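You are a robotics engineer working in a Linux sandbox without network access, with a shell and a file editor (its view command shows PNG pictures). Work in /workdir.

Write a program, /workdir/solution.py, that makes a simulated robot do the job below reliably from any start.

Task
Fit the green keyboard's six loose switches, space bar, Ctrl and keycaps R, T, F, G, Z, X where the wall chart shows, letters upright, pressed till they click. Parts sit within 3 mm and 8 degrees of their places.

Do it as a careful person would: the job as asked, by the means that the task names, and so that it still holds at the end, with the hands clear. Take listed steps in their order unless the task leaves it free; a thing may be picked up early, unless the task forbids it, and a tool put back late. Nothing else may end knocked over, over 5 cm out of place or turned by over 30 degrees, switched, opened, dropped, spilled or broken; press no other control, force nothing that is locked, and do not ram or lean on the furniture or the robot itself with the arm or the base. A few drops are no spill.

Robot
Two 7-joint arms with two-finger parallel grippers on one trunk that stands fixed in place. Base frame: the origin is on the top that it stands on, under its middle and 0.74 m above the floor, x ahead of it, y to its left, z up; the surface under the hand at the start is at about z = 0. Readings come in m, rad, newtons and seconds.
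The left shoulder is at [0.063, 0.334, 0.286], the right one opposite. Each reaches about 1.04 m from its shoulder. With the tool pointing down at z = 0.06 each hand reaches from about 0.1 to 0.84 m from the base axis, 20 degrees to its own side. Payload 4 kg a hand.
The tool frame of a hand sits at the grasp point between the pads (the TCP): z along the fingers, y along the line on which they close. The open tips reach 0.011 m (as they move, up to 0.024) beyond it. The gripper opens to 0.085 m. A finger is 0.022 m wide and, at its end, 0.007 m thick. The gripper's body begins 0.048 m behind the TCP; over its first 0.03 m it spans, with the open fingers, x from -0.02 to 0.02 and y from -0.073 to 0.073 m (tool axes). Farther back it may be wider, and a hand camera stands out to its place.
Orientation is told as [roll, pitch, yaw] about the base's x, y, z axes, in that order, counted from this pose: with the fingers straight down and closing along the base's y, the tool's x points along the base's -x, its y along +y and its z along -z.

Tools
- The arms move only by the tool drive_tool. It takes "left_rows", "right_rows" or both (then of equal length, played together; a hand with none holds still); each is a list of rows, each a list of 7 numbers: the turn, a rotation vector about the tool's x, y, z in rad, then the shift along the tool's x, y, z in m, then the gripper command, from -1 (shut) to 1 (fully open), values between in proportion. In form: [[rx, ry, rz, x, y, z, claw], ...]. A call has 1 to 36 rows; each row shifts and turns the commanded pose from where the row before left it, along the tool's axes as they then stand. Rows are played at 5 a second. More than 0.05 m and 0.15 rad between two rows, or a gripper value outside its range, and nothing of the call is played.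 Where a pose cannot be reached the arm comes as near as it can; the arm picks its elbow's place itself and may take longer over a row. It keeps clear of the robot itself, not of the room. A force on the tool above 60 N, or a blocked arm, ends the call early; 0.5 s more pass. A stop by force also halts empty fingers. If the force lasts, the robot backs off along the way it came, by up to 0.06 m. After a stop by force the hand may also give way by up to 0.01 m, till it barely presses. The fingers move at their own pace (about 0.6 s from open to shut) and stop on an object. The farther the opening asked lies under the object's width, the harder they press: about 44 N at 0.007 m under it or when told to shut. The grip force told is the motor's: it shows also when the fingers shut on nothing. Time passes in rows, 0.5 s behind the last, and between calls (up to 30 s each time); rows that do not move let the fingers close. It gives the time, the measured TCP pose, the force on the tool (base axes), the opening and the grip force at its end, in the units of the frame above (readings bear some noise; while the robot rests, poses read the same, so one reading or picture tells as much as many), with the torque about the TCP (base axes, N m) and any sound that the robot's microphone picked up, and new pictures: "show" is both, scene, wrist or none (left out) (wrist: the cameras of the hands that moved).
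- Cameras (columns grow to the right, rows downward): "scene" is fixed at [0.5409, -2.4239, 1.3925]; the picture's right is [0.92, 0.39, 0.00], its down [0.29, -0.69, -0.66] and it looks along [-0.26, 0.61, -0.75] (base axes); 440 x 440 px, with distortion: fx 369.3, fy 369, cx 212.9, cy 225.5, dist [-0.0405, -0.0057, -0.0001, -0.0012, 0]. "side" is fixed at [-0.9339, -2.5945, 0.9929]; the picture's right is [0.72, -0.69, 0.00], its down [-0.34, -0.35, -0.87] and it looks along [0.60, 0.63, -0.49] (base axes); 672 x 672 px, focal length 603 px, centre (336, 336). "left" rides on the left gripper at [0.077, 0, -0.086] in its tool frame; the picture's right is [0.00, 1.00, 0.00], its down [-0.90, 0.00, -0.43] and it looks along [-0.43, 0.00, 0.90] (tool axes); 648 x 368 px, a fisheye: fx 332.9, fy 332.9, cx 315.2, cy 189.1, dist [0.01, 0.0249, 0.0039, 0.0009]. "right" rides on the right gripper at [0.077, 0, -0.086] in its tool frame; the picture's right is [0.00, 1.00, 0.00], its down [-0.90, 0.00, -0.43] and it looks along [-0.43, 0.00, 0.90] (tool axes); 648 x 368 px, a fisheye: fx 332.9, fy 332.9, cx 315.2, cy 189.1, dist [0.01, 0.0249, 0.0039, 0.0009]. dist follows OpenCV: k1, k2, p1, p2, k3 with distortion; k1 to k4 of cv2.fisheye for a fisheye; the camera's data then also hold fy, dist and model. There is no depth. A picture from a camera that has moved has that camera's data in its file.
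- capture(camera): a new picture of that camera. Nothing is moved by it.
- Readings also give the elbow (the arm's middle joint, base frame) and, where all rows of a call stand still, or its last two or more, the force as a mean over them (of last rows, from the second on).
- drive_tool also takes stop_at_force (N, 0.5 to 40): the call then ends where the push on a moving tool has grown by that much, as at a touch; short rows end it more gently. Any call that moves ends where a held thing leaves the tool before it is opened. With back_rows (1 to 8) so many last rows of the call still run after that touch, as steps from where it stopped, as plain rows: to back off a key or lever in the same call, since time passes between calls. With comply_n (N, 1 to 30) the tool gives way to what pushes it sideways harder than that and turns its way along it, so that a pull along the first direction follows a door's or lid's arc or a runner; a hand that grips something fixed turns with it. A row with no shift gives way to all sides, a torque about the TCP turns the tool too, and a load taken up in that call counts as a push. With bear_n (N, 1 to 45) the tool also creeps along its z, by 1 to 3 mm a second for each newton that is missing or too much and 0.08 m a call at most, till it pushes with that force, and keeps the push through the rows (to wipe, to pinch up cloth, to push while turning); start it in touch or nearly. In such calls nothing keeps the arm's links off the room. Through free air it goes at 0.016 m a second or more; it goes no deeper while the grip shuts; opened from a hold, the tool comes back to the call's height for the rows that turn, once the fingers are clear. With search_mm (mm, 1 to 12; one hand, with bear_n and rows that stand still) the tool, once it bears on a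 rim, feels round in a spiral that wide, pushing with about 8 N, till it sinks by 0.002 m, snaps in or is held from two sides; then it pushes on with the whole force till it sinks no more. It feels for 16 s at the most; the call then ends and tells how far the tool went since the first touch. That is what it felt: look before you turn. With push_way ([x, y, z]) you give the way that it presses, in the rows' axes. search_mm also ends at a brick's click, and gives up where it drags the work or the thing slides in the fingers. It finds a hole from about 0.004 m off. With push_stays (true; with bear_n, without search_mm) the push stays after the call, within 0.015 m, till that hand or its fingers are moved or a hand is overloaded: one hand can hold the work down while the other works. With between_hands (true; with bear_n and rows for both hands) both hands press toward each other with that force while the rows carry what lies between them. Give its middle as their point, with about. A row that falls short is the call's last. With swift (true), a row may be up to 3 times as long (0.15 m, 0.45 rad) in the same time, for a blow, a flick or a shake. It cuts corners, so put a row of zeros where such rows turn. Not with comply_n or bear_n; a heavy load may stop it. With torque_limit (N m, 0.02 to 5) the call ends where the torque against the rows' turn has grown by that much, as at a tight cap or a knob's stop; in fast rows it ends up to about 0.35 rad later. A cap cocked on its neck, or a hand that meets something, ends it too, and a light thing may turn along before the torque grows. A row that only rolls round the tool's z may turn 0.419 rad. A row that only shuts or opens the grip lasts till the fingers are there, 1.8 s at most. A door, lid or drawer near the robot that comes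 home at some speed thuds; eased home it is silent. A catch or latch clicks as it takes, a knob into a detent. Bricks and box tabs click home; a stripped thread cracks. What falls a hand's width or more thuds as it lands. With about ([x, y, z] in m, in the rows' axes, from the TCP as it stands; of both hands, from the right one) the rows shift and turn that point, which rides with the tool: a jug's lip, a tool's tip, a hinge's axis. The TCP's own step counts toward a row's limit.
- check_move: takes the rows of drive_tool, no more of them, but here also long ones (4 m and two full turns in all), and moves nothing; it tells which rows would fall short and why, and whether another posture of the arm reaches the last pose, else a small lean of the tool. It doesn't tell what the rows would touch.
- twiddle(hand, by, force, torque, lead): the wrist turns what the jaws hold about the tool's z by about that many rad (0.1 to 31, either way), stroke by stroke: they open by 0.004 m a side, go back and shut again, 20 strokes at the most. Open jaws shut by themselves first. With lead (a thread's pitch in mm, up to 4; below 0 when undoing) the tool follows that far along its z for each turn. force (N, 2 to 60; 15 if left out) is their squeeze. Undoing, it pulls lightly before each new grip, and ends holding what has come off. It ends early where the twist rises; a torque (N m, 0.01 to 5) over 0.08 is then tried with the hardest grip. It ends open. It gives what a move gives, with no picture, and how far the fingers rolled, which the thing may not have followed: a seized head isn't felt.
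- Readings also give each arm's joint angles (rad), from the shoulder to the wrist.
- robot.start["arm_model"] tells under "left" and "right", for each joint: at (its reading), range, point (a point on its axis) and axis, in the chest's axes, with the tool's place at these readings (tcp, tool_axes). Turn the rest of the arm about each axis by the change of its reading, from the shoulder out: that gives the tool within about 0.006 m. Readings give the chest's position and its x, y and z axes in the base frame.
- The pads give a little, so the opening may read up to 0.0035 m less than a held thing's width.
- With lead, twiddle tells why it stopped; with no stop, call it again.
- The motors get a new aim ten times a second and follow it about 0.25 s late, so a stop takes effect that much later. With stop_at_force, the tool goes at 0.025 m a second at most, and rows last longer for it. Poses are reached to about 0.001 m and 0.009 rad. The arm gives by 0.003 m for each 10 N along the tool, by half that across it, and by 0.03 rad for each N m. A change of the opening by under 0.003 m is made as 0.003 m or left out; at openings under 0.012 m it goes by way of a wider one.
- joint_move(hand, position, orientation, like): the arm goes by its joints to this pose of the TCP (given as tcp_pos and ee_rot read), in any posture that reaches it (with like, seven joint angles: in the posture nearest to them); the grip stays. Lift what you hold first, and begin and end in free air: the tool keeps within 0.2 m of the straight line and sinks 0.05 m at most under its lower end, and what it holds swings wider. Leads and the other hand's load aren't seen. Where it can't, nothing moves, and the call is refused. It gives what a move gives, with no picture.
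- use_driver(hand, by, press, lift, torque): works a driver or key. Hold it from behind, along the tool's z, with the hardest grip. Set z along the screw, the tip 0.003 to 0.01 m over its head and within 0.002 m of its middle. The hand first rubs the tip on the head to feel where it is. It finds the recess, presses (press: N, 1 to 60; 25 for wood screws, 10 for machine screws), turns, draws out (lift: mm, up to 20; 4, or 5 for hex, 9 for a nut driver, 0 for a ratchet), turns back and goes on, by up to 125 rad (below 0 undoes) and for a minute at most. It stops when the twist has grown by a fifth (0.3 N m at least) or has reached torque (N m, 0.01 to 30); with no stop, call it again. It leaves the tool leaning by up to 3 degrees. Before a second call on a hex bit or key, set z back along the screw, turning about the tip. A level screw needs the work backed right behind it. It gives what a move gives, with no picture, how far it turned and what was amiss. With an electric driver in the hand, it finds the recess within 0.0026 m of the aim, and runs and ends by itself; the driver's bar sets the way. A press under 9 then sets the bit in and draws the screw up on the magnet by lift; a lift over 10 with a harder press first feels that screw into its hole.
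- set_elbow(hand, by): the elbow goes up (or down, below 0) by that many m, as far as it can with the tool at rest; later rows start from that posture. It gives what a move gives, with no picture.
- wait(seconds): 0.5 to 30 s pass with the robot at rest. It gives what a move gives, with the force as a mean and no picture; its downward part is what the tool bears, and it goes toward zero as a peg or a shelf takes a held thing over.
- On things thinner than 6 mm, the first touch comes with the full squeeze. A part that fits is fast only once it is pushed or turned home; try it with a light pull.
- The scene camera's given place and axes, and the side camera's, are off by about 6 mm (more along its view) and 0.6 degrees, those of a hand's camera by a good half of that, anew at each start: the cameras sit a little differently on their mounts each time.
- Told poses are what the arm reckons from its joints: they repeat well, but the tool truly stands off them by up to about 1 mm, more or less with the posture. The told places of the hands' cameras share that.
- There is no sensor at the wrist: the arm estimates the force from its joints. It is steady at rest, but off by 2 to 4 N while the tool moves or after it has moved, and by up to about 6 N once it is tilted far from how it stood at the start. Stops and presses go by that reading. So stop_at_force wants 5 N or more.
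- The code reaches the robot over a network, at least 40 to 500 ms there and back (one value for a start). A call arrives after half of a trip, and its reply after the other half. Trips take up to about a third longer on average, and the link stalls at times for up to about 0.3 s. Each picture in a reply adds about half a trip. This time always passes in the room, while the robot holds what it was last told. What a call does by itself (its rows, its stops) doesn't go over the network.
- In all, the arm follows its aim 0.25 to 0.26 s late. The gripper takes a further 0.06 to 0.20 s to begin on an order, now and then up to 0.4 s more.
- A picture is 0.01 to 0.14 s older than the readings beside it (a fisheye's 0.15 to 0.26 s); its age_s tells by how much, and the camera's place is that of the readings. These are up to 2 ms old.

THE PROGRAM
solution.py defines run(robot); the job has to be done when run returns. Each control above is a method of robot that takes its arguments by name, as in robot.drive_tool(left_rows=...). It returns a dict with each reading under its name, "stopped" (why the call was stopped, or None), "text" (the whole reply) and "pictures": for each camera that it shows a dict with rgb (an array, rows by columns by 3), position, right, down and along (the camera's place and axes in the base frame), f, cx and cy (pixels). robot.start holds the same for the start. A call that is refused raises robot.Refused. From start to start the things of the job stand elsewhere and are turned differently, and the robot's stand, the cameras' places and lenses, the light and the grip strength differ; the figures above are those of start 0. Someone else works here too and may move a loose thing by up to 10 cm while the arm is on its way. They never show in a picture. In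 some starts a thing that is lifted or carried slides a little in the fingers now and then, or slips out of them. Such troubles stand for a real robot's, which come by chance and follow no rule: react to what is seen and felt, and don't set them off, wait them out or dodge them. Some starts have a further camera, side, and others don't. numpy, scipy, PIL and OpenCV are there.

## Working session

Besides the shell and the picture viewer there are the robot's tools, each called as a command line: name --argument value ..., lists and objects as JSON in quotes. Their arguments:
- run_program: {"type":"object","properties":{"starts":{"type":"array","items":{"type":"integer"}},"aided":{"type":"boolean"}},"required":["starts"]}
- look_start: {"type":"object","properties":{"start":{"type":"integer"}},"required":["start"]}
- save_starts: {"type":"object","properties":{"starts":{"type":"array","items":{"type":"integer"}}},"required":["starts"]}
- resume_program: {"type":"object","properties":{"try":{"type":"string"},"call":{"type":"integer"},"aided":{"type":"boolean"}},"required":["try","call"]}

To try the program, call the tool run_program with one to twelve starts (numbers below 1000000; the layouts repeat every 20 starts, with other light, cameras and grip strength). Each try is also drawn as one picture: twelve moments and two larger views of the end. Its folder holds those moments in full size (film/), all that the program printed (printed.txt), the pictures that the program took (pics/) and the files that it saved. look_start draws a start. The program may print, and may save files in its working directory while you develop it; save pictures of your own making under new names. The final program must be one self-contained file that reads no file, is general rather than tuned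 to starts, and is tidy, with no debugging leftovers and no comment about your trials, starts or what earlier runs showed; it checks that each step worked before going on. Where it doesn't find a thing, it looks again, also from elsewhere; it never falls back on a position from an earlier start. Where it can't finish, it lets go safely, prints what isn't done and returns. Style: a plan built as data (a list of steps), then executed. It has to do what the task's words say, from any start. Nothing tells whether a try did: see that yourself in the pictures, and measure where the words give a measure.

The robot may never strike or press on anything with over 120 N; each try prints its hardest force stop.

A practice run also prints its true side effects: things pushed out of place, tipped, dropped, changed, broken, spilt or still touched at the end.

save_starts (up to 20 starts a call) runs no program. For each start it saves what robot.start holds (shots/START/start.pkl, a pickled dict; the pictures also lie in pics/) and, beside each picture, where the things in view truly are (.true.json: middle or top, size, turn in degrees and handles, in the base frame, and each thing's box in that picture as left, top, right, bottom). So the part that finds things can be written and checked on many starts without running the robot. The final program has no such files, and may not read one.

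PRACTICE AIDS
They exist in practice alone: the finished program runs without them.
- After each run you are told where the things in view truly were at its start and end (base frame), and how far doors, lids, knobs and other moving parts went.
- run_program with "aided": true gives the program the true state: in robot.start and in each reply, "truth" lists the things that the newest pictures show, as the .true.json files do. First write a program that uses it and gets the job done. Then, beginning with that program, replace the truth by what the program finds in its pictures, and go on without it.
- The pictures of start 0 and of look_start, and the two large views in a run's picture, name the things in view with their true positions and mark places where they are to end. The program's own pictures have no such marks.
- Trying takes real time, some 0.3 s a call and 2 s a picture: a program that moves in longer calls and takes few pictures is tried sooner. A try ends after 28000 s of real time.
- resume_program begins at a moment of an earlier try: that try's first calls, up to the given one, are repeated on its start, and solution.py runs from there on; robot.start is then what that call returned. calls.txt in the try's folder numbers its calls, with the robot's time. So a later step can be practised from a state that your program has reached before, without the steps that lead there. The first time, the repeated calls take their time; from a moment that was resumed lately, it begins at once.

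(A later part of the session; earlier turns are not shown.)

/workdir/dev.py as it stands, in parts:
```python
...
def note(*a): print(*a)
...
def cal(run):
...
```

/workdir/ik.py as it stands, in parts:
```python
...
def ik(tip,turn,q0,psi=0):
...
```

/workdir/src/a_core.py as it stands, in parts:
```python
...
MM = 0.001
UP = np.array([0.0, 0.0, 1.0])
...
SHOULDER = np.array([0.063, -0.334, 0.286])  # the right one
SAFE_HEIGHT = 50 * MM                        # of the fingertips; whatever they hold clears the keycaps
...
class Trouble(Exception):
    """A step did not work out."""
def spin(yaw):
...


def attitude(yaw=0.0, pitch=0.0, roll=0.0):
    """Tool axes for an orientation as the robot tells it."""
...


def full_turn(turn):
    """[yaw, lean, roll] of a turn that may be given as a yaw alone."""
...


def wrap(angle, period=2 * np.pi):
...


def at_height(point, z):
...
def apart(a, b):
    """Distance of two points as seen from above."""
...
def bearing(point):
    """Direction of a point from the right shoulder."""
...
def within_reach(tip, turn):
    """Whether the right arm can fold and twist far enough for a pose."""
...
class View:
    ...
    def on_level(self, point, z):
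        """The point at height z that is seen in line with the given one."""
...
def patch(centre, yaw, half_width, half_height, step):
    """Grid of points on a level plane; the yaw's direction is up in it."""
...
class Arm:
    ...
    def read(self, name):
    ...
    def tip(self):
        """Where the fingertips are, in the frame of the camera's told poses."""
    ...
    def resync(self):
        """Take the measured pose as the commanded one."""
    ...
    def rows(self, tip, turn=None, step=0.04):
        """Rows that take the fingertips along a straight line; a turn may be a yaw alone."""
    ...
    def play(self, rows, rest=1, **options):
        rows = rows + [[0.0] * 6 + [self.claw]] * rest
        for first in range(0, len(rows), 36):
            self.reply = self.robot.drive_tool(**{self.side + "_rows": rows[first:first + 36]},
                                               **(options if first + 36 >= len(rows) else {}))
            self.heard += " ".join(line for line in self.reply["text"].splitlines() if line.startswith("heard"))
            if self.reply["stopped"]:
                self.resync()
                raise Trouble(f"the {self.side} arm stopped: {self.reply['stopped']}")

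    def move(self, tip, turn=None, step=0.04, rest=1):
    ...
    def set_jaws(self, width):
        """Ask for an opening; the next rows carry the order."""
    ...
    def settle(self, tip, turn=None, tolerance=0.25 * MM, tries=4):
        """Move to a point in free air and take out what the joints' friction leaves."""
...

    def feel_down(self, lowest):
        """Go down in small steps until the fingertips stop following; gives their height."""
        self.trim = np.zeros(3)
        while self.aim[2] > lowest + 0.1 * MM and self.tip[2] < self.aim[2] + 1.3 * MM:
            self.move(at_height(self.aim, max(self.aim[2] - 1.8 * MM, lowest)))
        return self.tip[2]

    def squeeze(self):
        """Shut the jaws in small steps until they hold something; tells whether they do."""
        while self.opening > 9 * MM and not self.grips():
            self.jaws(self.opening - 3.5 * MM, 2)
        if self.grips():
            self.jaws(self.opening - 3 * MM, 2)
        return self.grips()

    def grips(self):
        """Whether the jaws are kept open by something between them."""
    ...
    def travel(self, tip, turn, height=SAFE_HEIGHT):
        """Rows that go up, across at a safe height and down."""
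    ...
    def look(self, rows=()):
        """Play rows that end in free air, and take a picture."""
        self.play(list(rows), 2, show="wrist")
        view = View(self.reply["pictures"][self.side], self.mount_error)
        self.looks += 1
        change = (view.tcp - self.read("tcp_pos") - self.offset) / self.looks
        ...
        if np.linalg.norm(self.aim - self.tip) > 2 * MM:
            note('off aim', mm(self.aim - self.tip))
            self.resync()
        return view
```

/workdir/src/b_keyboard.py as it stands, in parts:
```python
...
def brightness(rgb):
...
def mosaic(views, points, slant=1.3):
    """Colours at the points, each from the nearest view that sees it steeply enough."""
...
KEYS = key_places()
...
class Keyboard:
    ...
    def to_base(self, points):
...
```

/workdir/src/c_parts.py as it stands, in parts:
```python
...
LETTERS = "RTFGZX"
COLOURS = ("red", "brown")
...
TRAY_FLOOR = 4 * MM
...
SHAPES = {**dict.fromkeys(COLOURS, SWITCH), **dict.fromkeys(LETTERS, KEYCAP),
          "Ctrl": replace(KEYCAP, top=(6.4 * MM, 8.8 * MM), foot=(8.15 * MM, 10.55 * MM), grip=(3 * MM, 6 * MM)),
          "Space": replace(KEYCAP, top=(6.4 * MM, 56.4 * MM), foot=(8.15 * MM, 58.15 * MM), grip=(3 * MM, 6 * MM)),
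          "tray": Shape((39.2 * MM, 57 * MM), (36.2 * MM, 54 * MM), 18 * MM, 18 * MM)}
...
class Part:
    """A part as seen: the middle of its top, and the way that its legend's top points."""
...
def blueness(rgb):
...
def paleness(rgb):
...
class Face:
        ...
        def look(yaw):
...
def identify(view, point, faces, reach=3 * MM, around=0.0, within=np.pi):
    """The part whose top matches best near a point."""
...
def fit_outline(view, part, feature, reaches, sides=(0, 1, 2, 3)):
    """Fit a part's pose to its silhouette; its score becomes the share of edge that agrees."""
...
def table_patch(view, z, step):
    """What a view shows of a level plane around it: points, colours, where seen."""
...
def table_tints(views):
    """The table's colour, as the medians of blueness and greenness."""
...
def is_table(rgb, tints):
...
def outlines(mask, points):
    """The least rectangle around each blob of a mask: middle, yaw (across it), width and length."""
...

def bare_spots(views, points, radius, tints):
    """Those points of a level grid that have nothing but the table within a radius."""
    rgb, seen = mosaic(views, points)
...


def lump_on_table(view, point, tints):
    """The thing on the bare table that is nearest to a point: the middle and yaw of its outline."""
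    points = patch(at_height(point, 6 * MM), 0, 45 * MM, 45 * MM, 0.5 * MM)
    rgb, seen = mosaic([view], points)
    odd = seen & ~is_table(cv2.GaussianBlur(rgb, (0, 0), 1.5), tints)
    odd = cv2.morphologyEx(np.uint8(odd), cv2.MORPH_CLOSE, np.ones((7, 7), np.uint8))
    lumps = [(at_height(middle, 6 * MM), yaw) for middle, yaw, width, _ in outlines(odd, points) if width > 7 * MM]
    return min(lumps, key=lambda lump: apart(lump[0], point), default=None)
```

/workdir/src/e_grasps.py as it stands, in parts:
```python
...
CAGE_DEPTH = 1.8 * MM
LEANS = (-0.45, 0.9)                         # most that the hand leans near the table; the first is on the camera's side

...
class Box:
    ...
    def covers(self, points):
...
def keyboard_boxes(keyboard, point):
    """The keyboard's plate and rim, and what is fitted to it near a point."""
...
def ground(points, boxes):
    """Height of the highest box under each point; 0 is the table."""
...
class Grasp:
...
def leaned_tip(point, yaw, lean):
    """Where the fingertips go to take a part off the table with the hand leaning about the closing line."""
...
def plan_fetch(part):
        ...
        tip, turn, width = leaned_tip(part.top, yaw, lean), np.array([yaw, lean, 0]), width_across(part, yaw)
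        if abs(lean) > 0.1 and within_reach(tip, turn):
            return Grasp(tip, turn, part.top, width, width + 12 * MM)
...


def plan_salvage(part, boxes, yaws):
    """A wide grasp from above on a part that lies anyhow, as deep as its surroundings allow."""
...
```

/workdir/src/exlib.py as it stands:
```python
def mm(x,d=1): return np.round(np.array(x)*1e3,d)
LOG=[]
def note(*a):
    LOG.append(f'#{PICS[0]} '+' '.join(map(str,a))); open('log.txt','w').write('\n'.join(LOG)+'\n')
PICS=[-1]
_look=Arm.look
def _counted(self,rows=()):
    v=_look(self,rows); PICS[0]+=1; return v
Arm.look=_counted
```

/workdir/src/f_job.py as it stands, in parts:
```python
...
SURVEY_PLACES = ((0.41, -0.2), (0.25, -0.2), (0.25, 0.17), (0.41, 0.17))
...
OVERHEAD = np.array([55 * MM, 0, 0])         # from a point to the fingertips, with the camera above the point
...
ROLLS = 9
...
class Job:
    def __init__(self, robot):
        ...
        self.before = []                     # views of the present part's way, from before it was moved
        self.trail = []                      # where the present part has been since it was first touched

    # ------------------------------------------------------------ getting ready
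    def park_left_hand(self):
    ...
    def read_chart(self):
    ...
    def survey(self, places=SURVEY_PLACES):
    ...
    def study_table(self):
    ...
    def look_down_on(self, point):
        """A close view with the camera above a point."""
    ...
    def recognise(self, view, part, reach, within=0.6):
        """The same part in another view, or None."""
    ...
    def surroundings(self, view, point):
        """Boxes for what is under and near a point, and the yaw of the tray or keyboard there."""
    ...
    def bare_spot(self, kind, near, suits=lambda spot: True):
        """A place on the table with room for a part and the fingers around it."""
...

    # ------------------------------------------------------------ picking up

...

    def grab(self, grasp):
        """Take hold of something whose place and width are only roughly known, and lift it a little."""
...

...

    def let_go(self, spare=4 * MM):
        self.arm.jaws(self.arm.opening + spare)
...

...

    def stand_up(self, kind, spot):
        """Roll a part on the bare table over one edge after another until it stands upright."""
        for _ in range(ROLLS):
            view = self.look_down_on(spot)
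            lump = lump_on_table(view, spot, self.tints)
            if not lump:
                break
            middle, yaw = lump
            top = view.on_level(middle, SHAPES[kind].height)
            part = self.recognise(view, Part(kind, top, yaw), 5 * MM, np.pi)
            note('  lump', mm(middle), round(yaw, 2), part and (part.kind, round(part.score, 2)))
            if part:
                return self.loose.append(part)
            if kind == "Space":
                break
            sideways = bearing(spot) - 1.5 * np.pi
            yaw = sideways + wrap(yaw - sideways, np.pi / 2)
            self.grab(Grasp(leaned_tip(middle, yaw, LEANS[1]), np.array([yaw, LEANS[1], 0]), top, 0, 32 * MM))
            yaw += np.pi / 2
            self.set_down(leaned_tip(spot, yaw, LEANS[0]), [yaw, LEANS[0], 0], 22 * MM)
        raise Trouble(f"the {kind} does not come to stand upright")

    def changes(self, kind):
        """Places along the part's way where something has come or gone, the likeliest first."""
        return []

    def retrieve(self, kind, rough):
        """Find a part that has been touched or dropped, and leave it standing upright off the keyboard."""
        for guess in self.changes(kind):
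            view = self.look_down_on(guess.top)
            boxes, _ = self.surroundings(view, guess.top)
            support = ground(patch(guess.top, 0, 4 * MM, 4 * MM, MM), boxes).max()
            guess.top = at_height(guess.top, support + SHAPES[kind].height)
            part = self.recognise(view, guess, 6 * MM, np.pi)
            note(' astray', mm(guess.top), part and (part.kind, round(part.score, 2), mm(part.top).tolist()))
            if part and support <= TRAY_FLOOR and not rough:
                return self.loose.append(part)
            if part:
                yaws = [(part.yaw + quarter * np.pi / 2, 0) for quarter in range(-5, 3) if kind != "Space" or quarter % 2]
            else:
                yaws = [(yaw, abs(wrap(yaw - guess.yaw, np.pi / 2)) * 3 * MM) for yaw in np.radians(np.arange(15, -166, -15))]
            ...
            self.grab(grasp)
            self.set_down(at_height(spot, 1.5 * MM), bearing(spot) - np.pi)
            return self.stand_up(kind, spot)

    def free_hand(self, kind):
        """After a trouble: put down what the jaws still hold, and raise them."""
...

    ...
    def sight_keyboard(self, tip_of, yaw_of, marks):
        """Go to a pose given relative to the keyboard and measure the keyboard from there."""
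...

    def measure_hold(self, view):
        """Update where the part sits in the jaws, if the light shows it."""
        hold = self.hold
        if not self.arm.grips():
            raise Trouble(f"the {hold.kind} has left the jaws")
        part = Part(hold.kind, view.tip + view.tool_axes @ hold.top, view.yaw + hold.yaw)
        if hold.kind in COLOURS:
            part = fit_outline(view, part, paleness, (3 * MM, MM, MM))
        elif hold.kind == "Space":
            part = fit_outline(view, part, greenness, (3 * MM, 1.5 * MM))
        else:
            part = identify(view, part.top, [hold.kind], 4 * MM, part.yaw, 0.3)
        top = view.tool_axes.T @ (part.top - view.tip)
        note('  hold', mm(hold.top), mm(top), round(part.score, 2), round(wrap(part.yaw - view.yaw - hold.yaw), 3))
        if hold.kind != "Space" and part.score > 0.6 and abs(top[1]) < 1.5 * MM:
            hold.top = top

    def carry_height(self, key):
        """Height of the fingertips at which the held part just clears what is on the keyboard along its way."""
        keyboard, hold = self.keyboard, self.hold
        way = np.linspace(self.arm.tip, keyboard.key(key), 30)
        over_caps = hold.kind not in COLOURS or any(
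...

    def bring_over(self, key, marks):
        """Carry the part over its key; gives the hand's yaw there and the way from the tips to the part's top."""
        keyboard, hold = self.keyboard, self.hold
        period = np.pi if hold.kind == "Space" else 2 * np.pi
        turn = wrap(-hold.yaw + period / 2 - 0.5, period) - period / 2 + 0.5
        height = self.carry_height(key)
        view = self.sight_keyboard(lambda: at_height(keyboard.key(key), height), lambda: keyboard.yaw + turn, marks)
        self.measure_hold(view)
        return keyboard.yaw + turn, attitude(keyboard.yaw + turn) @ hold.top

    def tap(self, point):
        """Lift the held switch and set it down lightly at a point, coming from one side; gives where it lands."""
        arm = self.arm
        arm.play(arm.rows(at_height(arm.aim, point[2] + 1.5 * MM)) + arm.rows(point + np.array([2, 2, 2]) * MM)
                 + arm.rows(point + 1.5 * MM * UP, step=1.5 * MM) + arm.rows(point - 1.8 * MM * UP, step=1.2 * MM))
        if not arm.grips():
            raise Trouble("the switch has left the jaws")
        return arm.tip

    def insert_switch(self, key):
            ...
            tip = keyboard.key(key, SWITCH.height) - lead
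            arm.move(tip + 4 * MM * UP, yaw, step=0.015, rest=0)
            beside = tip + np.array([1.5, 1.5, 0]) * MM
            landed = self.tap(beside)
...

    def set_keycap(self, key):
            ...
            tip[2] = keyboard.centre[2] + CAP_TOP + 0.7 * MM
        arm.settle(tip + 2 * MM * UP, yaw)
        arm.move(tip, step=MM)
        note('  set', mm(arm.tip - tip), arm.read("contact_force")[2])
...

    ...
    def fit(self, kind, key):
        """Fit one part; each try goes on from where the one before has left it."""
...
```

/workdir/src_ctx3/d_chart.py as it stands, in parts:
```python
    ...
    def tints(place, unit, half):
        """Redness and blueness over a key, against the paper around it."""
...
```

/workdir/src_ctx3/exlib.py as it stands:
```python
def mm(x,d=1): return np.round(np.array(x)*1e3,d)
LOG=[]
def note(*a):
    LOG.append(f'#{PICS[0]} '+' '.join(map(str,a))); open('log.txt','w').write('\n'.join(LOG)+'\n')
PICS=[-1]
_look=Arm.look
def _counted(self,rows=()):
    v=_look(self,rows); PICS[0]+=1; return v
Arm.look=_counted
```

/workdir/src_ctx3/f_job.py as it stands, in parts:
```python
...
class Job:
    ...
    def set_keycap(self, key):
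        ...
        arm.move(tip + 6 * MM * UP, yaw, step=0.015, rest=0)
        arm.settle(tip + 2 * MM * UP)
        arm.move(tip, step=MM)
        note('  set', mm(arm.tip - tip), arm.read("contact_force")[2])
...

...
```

View /workdir/v/a.png

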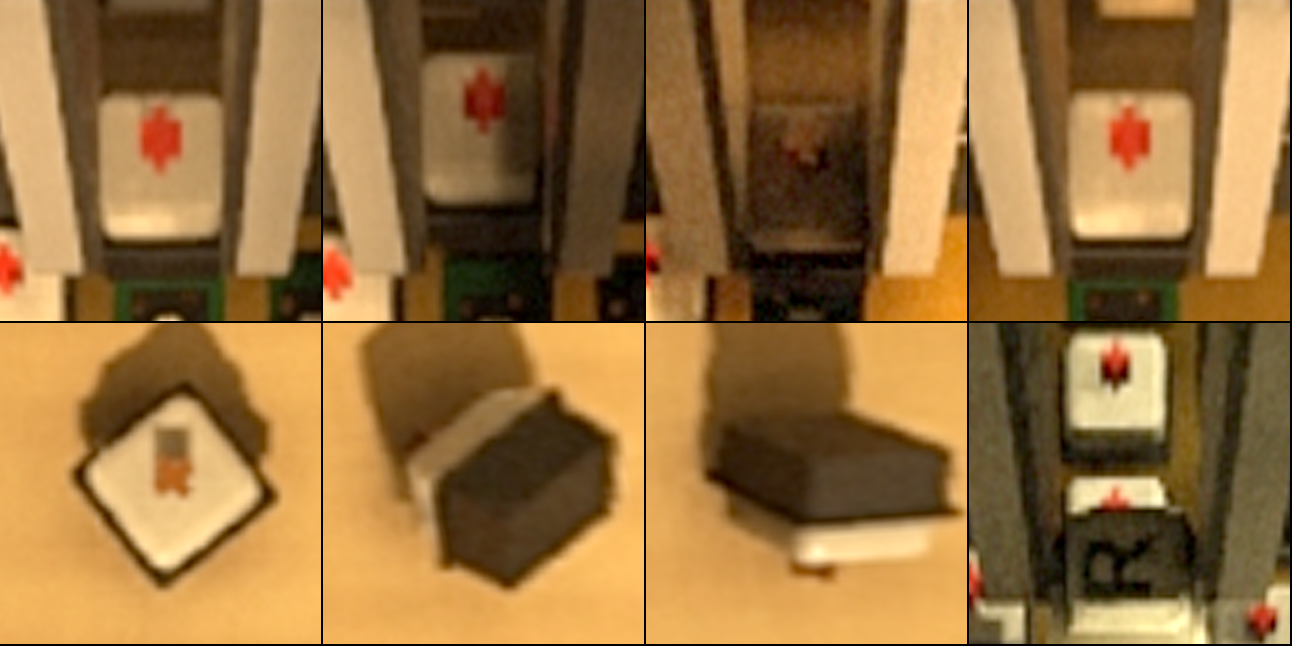

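```bash
cd /workdir
python - <<'EOF'
def sub(f,a,b):
    s=open(f).read(); assert s.count(a)==1,(f,a,s.count(a)); open(f,'w').write(s.replace(a,b))
def between(f,a,b,new):
    s=open(f).read(); i=s.index(a); j=s.index(b,i) if b else len(s); open(f,'w').write(s[:i]+new+s[j:])
f='/workdir/src/a_core.py'
between(f,'    def feel_down','    def squeeze','''    def feel_down(self, lowest):
        """From rest in free air, go down in small steps until the fingertips stop following."""
        lag = self.tip[2] - self.aim[2]
        while self.tip[2] > lowest + 0.4 * MM:
            self.move(self.aim - self.trim - min(self.tip[2] - lowest, 1.8 * MM) * UP)
            if self.tip[2] - self.aim[2] > lag + 1.6 * MM:
                return self.move(at_height(self.aim - self.trim, self.tip[2] - lag - self.trim[2] + 0.3 * MM))

''')
sub(f,'''            note('off aim', mm(self.aim - self.tip))
            self.resync()
''','''            note('off aim', mm(self.aim - self.tip), np.round(wrap(self.read("ee_rot")[::-1] - self.turn), 3))
            self.aim, self.trim = self.tip, np.zeros(3)
''')
sub(f,'''            if self.reply["stopped"]:
                self.resync()
                raise Trouble(f"the {self.side} arm stopped: {self.reply['stopped']}")
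''','''            trace(self)
            if self.reply["stopped"] or "short" in self.reply["text"]:
                self.resync()
                raise Trouble(f"the {self.side} arm stopped: {self.reply['stopped'] or 'a pose is out of its reach'}")
''')
f='/workdir/src/c_parts.py'
between(f,'def lump_on_table',None,'''def lump_on_table(view, point, tints):
    """The thing on the bare table that is nearest to a point: its outline, and the way to its pale side."""
    points = patch(at_height(point, 6 * MM), 0, 65 * MM, 65 * MM, 0.5 * MM)
    rgb, seen = mosaic([view], points)
    rgb = cv2.GaussianBlur(rgb, (0, 0), 1.5)
    dark = brightness(rgb) < np.median(brightness(rgb[seen])) - 0.8
    odd = seen & (~is_table(rgb, tints) | dark & (blueness(rgb) > tints[0]))
    odd = cv2.morphologyEx(np.uint8(odd), cv2.MORPH_CLOSE, np.ones((7, 7), np.uint8))
    odd = cv2.morphologyEx(odd, cv2.MORPH_OPEN, np.ones((5, 5), np.uint8))
    lumps = [lump for lump in outlines(odd, points) if lump[2] > 7 * MM and apart(lump[0], point) < 0.04]
    if not lumps:
        raise Trouble("the part is not on the table where it was put")
    middle, yaw, width, length = min(lumps, key=lambda lump: apart(lump[0], point))
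    inside = (odd > 0) & (np.linalg.norm(points[..., :2] - middle, axis=-1) < length)
    pale = paleness(rgb[inside])
    way = (pale - pale.mean()) @ points[inside]
    return at_height(middle, 6 * MM), yaw, length - width, np.arctan2(way[1], way[0])


def changed_spots(before, after):
    """Where two views from one pose differ by something of a part's size: (middle, yaw, area) for each."""
    step = 0.7 * MM
    points, old, seen = table_patch(before, 15 * MM, step)
    new, seen_again = mosaic([after], points, 1.2)
    seen = cv2.erode(np.uint8(seen & seen_again), np.ones((5, 5), np.uint8)) > 0
    lighter, bluer, greener = (cv2.GaussianBlur(feature(new) - feature(old), (0, 0), 1.2)
                               for feature in (brightness, blueness, greenness))
    lighter, bluer, greener = (values - np.median(values[seen]) for values in (lighter, bluer, greener))
    solid = seen & ((np.abs(bluer) > 0.2) | (np.abs(greener) > 0.2))
    mask = cv2.morphologyEx(np.uint8(solid | seen & (np.abs(lighter) > 0.25)), cv2.MORPH_CLOSE, np.ones((5, 5), np.uint8))
    mask = cv2.morphologyEx(mask, cv2.MORPH_OPEN, np.ones((9, 9), np.uint8))
    return [(at_height(middle, 15 * MM), yaw, width * length) for middle, yaw, width, length in outlines(mask, points)
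            if width < 40 * MM]
''')
f='/workdir/src/e_grasps.py'
sub(f,'LEANS = (-0.45, 0.9) ','LEANS = (-0.45, 0.85)')
sub(f,'''        if abs(lean) > 0.1 and within_reach(tip, turn):''','''        if 0.1 < abs(lean) and within_reach(tip, turn):''')
f='/workdir/src/f_job.py'
sub(f,'''        self.trail = []                      # where the present part has been since it was first touched
''','''        self.trail = []                      # where the present part has been since it was first touched
''')
between(f,'    def bare_spot','    # ------------------------------------------------------------ picking up','''    def bare_spot(self, kind, near, suits=lambda spot: apart(spot, SHOULDER) > 0.35):
        """A place on the table with room for a part and the fingers around it."""
        views = self.survey(SURVEY_PLACES[:2])
        self.before += views
        points = patch(np.array([0.32, -0.18, 0]), 0, 0.27, 0.19, 2 * MM)
        for radius in (72 * MM, 66 * MM) if kind == "Space" else (60 * MM, 40 * MM):
            for spot in sorted(bare_spots(views, points, radius, self.tints), key=lambda spot: apart(spot, near)):
                if apart(spot, SHOULDER) > 0.28 and (suits(spot) or radius < 70 * MM and kind == "Space"):
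                    return spot
        raise Trouble("there is no bare place on the table")

''')
between(f,'    def grab','    def let_go','''    def grab(self, grasp, height=SAFE_HEIGHT):
        """Take hold of something whose place and width are only roughly known, and lift it a little."""
        arm = self.arm
        arm.set_jaws(grasp.opening)
        above = at_height(grasp.tip, max(grasp.tip[2], grasp.top[2]) + 8 * MM)
        arm.play(arm.travel(above, grasp.turn, max(height, above[2])), 0)
        arm.settle(above, tolerance=0.6 * MM)
        arm.feel_down(grasp.tip[2])
        held = arm.squeeze()
        note('  grab', mm(arm.tip - grasp.tip), np.degrees(grasp.turn).round(), mm(grasp.opening), mm(arm.opening), held)
        if not held:
            raise Trouble("the jaws closed on nothing")
        arm.move(arm.aim + 6 * MM * UP, step=4 * MM, rest=0)

    def set_down(self, tip, turn, height=SAFE_HEIGHT):
        """Let what the jaws hold down onto the table; `tip` is as low as the fingertips may go."""
        arm = self.arm
        above = at_height(tip, min(height, tip[2] + 16 * MM))
        arm.play(arm.travel(above, turn, height), 0)
        arm.settle(above, tolerance=MM)
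        self.trail.append(tip)
        arm.feel_down(tip[2])
        note('  down', mm(arm.tip - tip), arm.grips())
        self.let_go(8 * MM)

''')
between(f,'    def stand_up','    def free_hand','''    def stand_up(self, kind, spot):
        """Roll a part on the bare table over one edge after another until it stands upright."""
        forward = bearing(spot) - 1.25       # the yaw at which the wrist can lean farthest
        onward = forward - np.pi / 2         # where a roll leaves the side that lay below
        for _ in range(ROLLS):
            view = self.look_down_on(spot)
            middle, yaw, oblong, pale_side = lump_on_table(view, spot, self.tints)
            top = view.on_level(middle, SHAPES[kind].height)
            part = self.recognise(view, Part(kind, top, yaw), 5 * MM, np.pi)
            note('  lump', mm(middle), round(yaw, 2), mm(oblong), round(pale_side, 2), part and (part.kind, round(part.score, 2)), T(self, spot))
            if part:
                return self.loose.append(part)
            if kind == "Space":
                break
            if kind in COLOURS:
                heading = pale_side + wrap(yaw - pale_side, np.pi / 2)
            else:
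                heading = onward + wrap(yaw - onward, np.pi if oblong > 3 * MM else np.pi / 2)
            yaw = onward + wrap(heading - onward, np.pi)
            self.grab(Grasp(at_height(middle, 2 * MM), full_turn(yaw), top, 0, 32 * MM), 25 * MM)
            self.set_down(at_height(spot, 2 * MM), forward - np.pi * (np.cos(yaw - heading) < 0), 8 * MM)
            self.grab(Grasp(leaned_tip(spot, forward, LEANS[1]), np.array([forward, LEANS[1], 0]), top, 0, 28 * MM), 32 * MM)
            self.set_down(leaned_tip(spot, onward, LEANS[0]), [onward, LEANS[0], 0], 20 * MM)
        raise Trouble(f"the {kind} does not come to stand upright")

    def likeliest_change(self, kind):
        """Look again along the part's way; gives a guess of the part from what has changed there."""
        lost_at = self.trail[-1]
        options = [(0.2, Part(kind, lost_at, 0.0))]
        for before in sorted(self.before, key=lambda view: apart(view.tip - view.tool_axes @ -OVERHEAD, lost_at))[:3]:
            self.arm.set_jaws(9 * MM)
            after = self.arm.look(self.arm.travel(before.tip, before.yaw, before.tip[2]))
            for middle, yaw, area in changed_spots(before, after):
                under = ground(patch(middle, 0, 6 * MM, 6 * MM, MM), keyboard_boxes(self.keyboard, middle)).max()
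                middle = after.on_level(middle, under + 8 * MM)
                known = sum(apart(middle, place) < 10 * MM for place in self.trail[:-1])
                note('  change', mm(middle), round(yaw, 2), round(area * 1e6), known)
                options.append((0.3 * apart(middle, lost_at) + 0.1 * apart(middle, after.place) + 0.04 * known
                                - min(area / (16 * MM), 16 * MM), Part(kind, middle, yaw)))
        return min(options, key=lambda option: option[0])[1]

    def look_for(self, guess):
        """Look closely where a part may lie: the part if it is upright (else None), the height it lies on, boxes."""
        view = self.look_down_on(guess.top)
        boxes, _ = self.surroundings(view, guess.top)
        support = ground(patch(guess.top, 0, 4 * MM, 4 * MM, MM), boxes).max()
        guess.top = at_height(guess.top, support + SHAPES[guess.kind].height)
        part = self.recognise(view, guess, 7 * MM, np.pi)
        note(' astray', mm(guess.top), part and (part.kind, round(part.score, 2), mm(part.top).tolist()), T(self, guess.top))
        if part and any(apart(part.top, other.top) < 5 * MM for other in self.loose):
            part = None
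        return part, support, boxes

    def retrieve(self, kind, rough):
        """Find a part that has been touched or dropped, and leave it standing upright off the keyboard."""
        if not rough and not self.keyboard.covers(self.trail[-1], 0.01):
            part, support, _ = self.look_for(Part(kind, self.trail[-1], 0.0))
            if part and support <= TRAY_FLOOR:
                return self.loose.append(part)
        guess = self.likeliest_change(kind)
        part, support, boxes = self.look_for(guess)
        if part and support <= TRAY_FLOOR and not rough:
            return self.loose.append(part)
        guess = part or guess
        period = np.pi if kind == "Space" else np.pi / 2
        square = guess.yaw + np.pi / 2
        yaws = square + np.arange(-36, 13) * np.pi / 12
        costs = np.abs(wrap(yaws - square, period)) * (30 if part or kind == "Space" else 3) * MM + 0.3 * MM * np.abs(yaws + 1)
        grasp = plan_salvage(guess, boxes, [(yaw, cost) for yaw, cost in zip(yaws, costs) if cost < 5 * MM and -3.3 < yaw < 0.7])
        spot = self.bare_spot(kind, guess.top)
        self.trail.append(guess.top)
        self.grab(grasp)
        self.set_down(at_height(spot, 2 * MM), bearing(spot) - 1.25)
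        self.stand_up(kind, spot)

''')
sub(f,'''            self.set_down(at_height(spot, 1.5 * MM), bearing(spot) - np.pi)
        elif''','''            self.set_down(at_height(spot, 2 * MM), bearing(spot) - 1.25)
        elif''')
between(f,'    def measure_hold','    def carry_height','''    def measure_hold(self, view):
        """Update where the part sits in the jaws; tells whether the light shows it well."""
        hold = self.hold
        if not self.arm.grips():
            raise Trouble(f"the {hold.kind} has left the jaws")
        part = Part(hold.kind, view.tip + view.tool_axes @ hold.top, view.yaw + hold.yaw)
        if hold.kind in COLOURS:
            part, enough = fit_outline(view, part, paleness, (3 * MM, MM, MM)), 0.93
        elif hold.kind == "Space":
            part, enough = fit_outline(view, part, greenness, (4 * MM, 1.5 * MM)), 0.5
        else:
            part, enough = identify(view, part.top, [hold.kind], 4 * MM, part.yaw, 0.3), 0.6 if hold.kind == "Ctrl" else 0.75
        top = view.tool_axes.T @ (part.top - view.tip)
        note('  hold', mm(hold.top), mm(top), round(part.score, 2), round(wrap(part.yaw - view.yaw - hold.yaw), 3))
        shown = part.score > enough and abs(top[1]) < 1.5 * MM
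        hold.top = top if shown else hold.top * [1, 0, 1]
        if hold.kind == "Space":
            hold.top[0] = 0
        return shown

''')
between(f,'    def bring_over','    def tap','''    def bring_over(self, key, marks):
        """Carry the part to its key; gives the hand's yaw there and the way from the tips to the part's top."""
        arm, keyboard, hold = self.arm, self.keyboard, self.hold
        period = np.pi if hold.kind == "Space" else 2 * np.pi
        turn = wrap(-hold.yaw + period / 2 - 0.5, period) - period / 2 + 0.5
        height = self.carry_height(key)
        aside = spin(turn) @ OVERHEAD * (key in ("Ctrl", "Space"))
        view = self.sight_keyboard(lambda: at_height(keyboard.to_base(KEYS[key] + aside), height),
                                   lambda: keyboard.yaw + turn, marks)
        for twist in (-0.8, 0.5, None):
            if self.measure_hold(view) or not twist:
                break
            view = arm.look(arm.rows(arm.aim, keyboard.yaw + turn + twist))
        yaw = keyboard.yaw + turn
        lead = attitude(yaw) @ hold.top
        arm.move(at_height(keyboard.key(key) - lead, height), yaw, step=0.02, rest=0)
        return yaw, lead

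''')
sub(f,'''            arm.move(tip + 4 * MM * UP, yaw, step=0.015, rest=0)
            beside''','''            arm.move(tip + 4 * MM * UP, step=0.015, rest=0)
            beside''')
sub(f,'''        arm.settle(tip + 2 * MM * UP, yaw)
''','''        arm.settle(tip + 2 * MM * UP)
''')
EOF
cat >> src/exlib.py <<'EOF'
TRACE=[]
def trace(arm):
    if arm.side!='right': return
    odd=[l[:200] for l in arm.reply['text'].splitlines() if not l.startswith(('left','right_','chest','time','heard','picture'))]
    TRACE.append(f"{arm.reply['time']} #{PICS[0]} tip {mm(arm.tip)} turn {np.round(arm.turn,2)} el {np.round(arm.read('elbow'),2)} q {np.round(arm.read('joint angles'),2)} w {mm(arm.opening)} {odd or ''}")
    if len(TRACE)%10==0 or odd: open('trace.txt','w').write('\n'.join(TRACE)+'\n')
def T(job,near,r=0.035):
    return [(t['name'][:5],mm(t['centre'],0).tolist(),t.get('yaw'),t.get('tilt')) for t in job.arm.reply.get('truth',[]) if t.get('tilt') is not None and apart(t['centre'],near)<r]
EOF
cat > src/ex.py <<'EOF'
def run(robot):
    job=Job(robot); job.park_left_hand(); job.read_chart(); job.study_table()
    plan=[(c,k) for k,c in job.chart.items()]+[(k,k) for k in ('Space','Ctrl',*LETTERS)]
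    for kind,key in plan:
        note('==',kind,key,job.arm.reply['time'])
        try: job.fit(kind,key)
        except Trouble as e: note('FAILED',e); print('FAILED',key)
    job.arm.play(job.arm.travel(np.array([0.35,0,0.2]),0))
EOF
sh mk.sh && python -c "import solution" && python - <<'EOF'
from dev import *
V,kb=cal('023_start62')
t=table_tints(V[1:5])
for i,p in ((58,[0.399,-0.073,0.006]),(59,[0.395,-0.077,0.006]),(60,[0.391,-0.078,0.006])):
    m,y,o,ps=lump_on_table(V[i],np.array(p),t); print(mm(m),np.degrees([y,ps]),mm(o))
V,kb=cal('023_start63')
t=table_tints(V[1:5])
for i,p in ((82,[0.380,-0.151,0.006]),(89,[0.43,-0.189,0.006])):
    m,y,o,ps=lump_on_table(V[i],np.array(p),t); print(mm(m),np.degrees([y,ps]),mm(o))
EOF
```

```text
[399.3 -74.4   6. ] [ 127.57 -175.73] 0.2
[395.3 -78.9   6. ] [40.6  66.23] 2.6
[389.2 -81.    6. ] [ 180.   -141.78] 7.5
[ 380.8 -152.3    6. ] [ 116.57 -179.41] 0.4
[ 428.9 -189.4    6. ] [ 111.25 -167.78] 1.6
```

```bash
cd /workdir && ls && wc -l src/*.py && cat mk.sh
```

```text
base.py
cal0.npy
dev.py
ex.py
exlib.py
ik.py
mk.sh
mos.py
pics
runs
shots
solution.py
src
src_ctx3
start0
t1.py
t2.py
t3.py
t4.py
t5.py
t6.py
v
vis.py
  268 src/a_core.py
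  233 src/b_keyboard.py
  305 src/c_parts.py
   55 src/d_chart.py
  157 src/e_grasps.py
    8 src/ex.py
   17 src/exlib.py
  546 src/f_job.py
 1589 total
cat src/[a-h]_*.py src/exlib.py src/ex.py > solution.py
```

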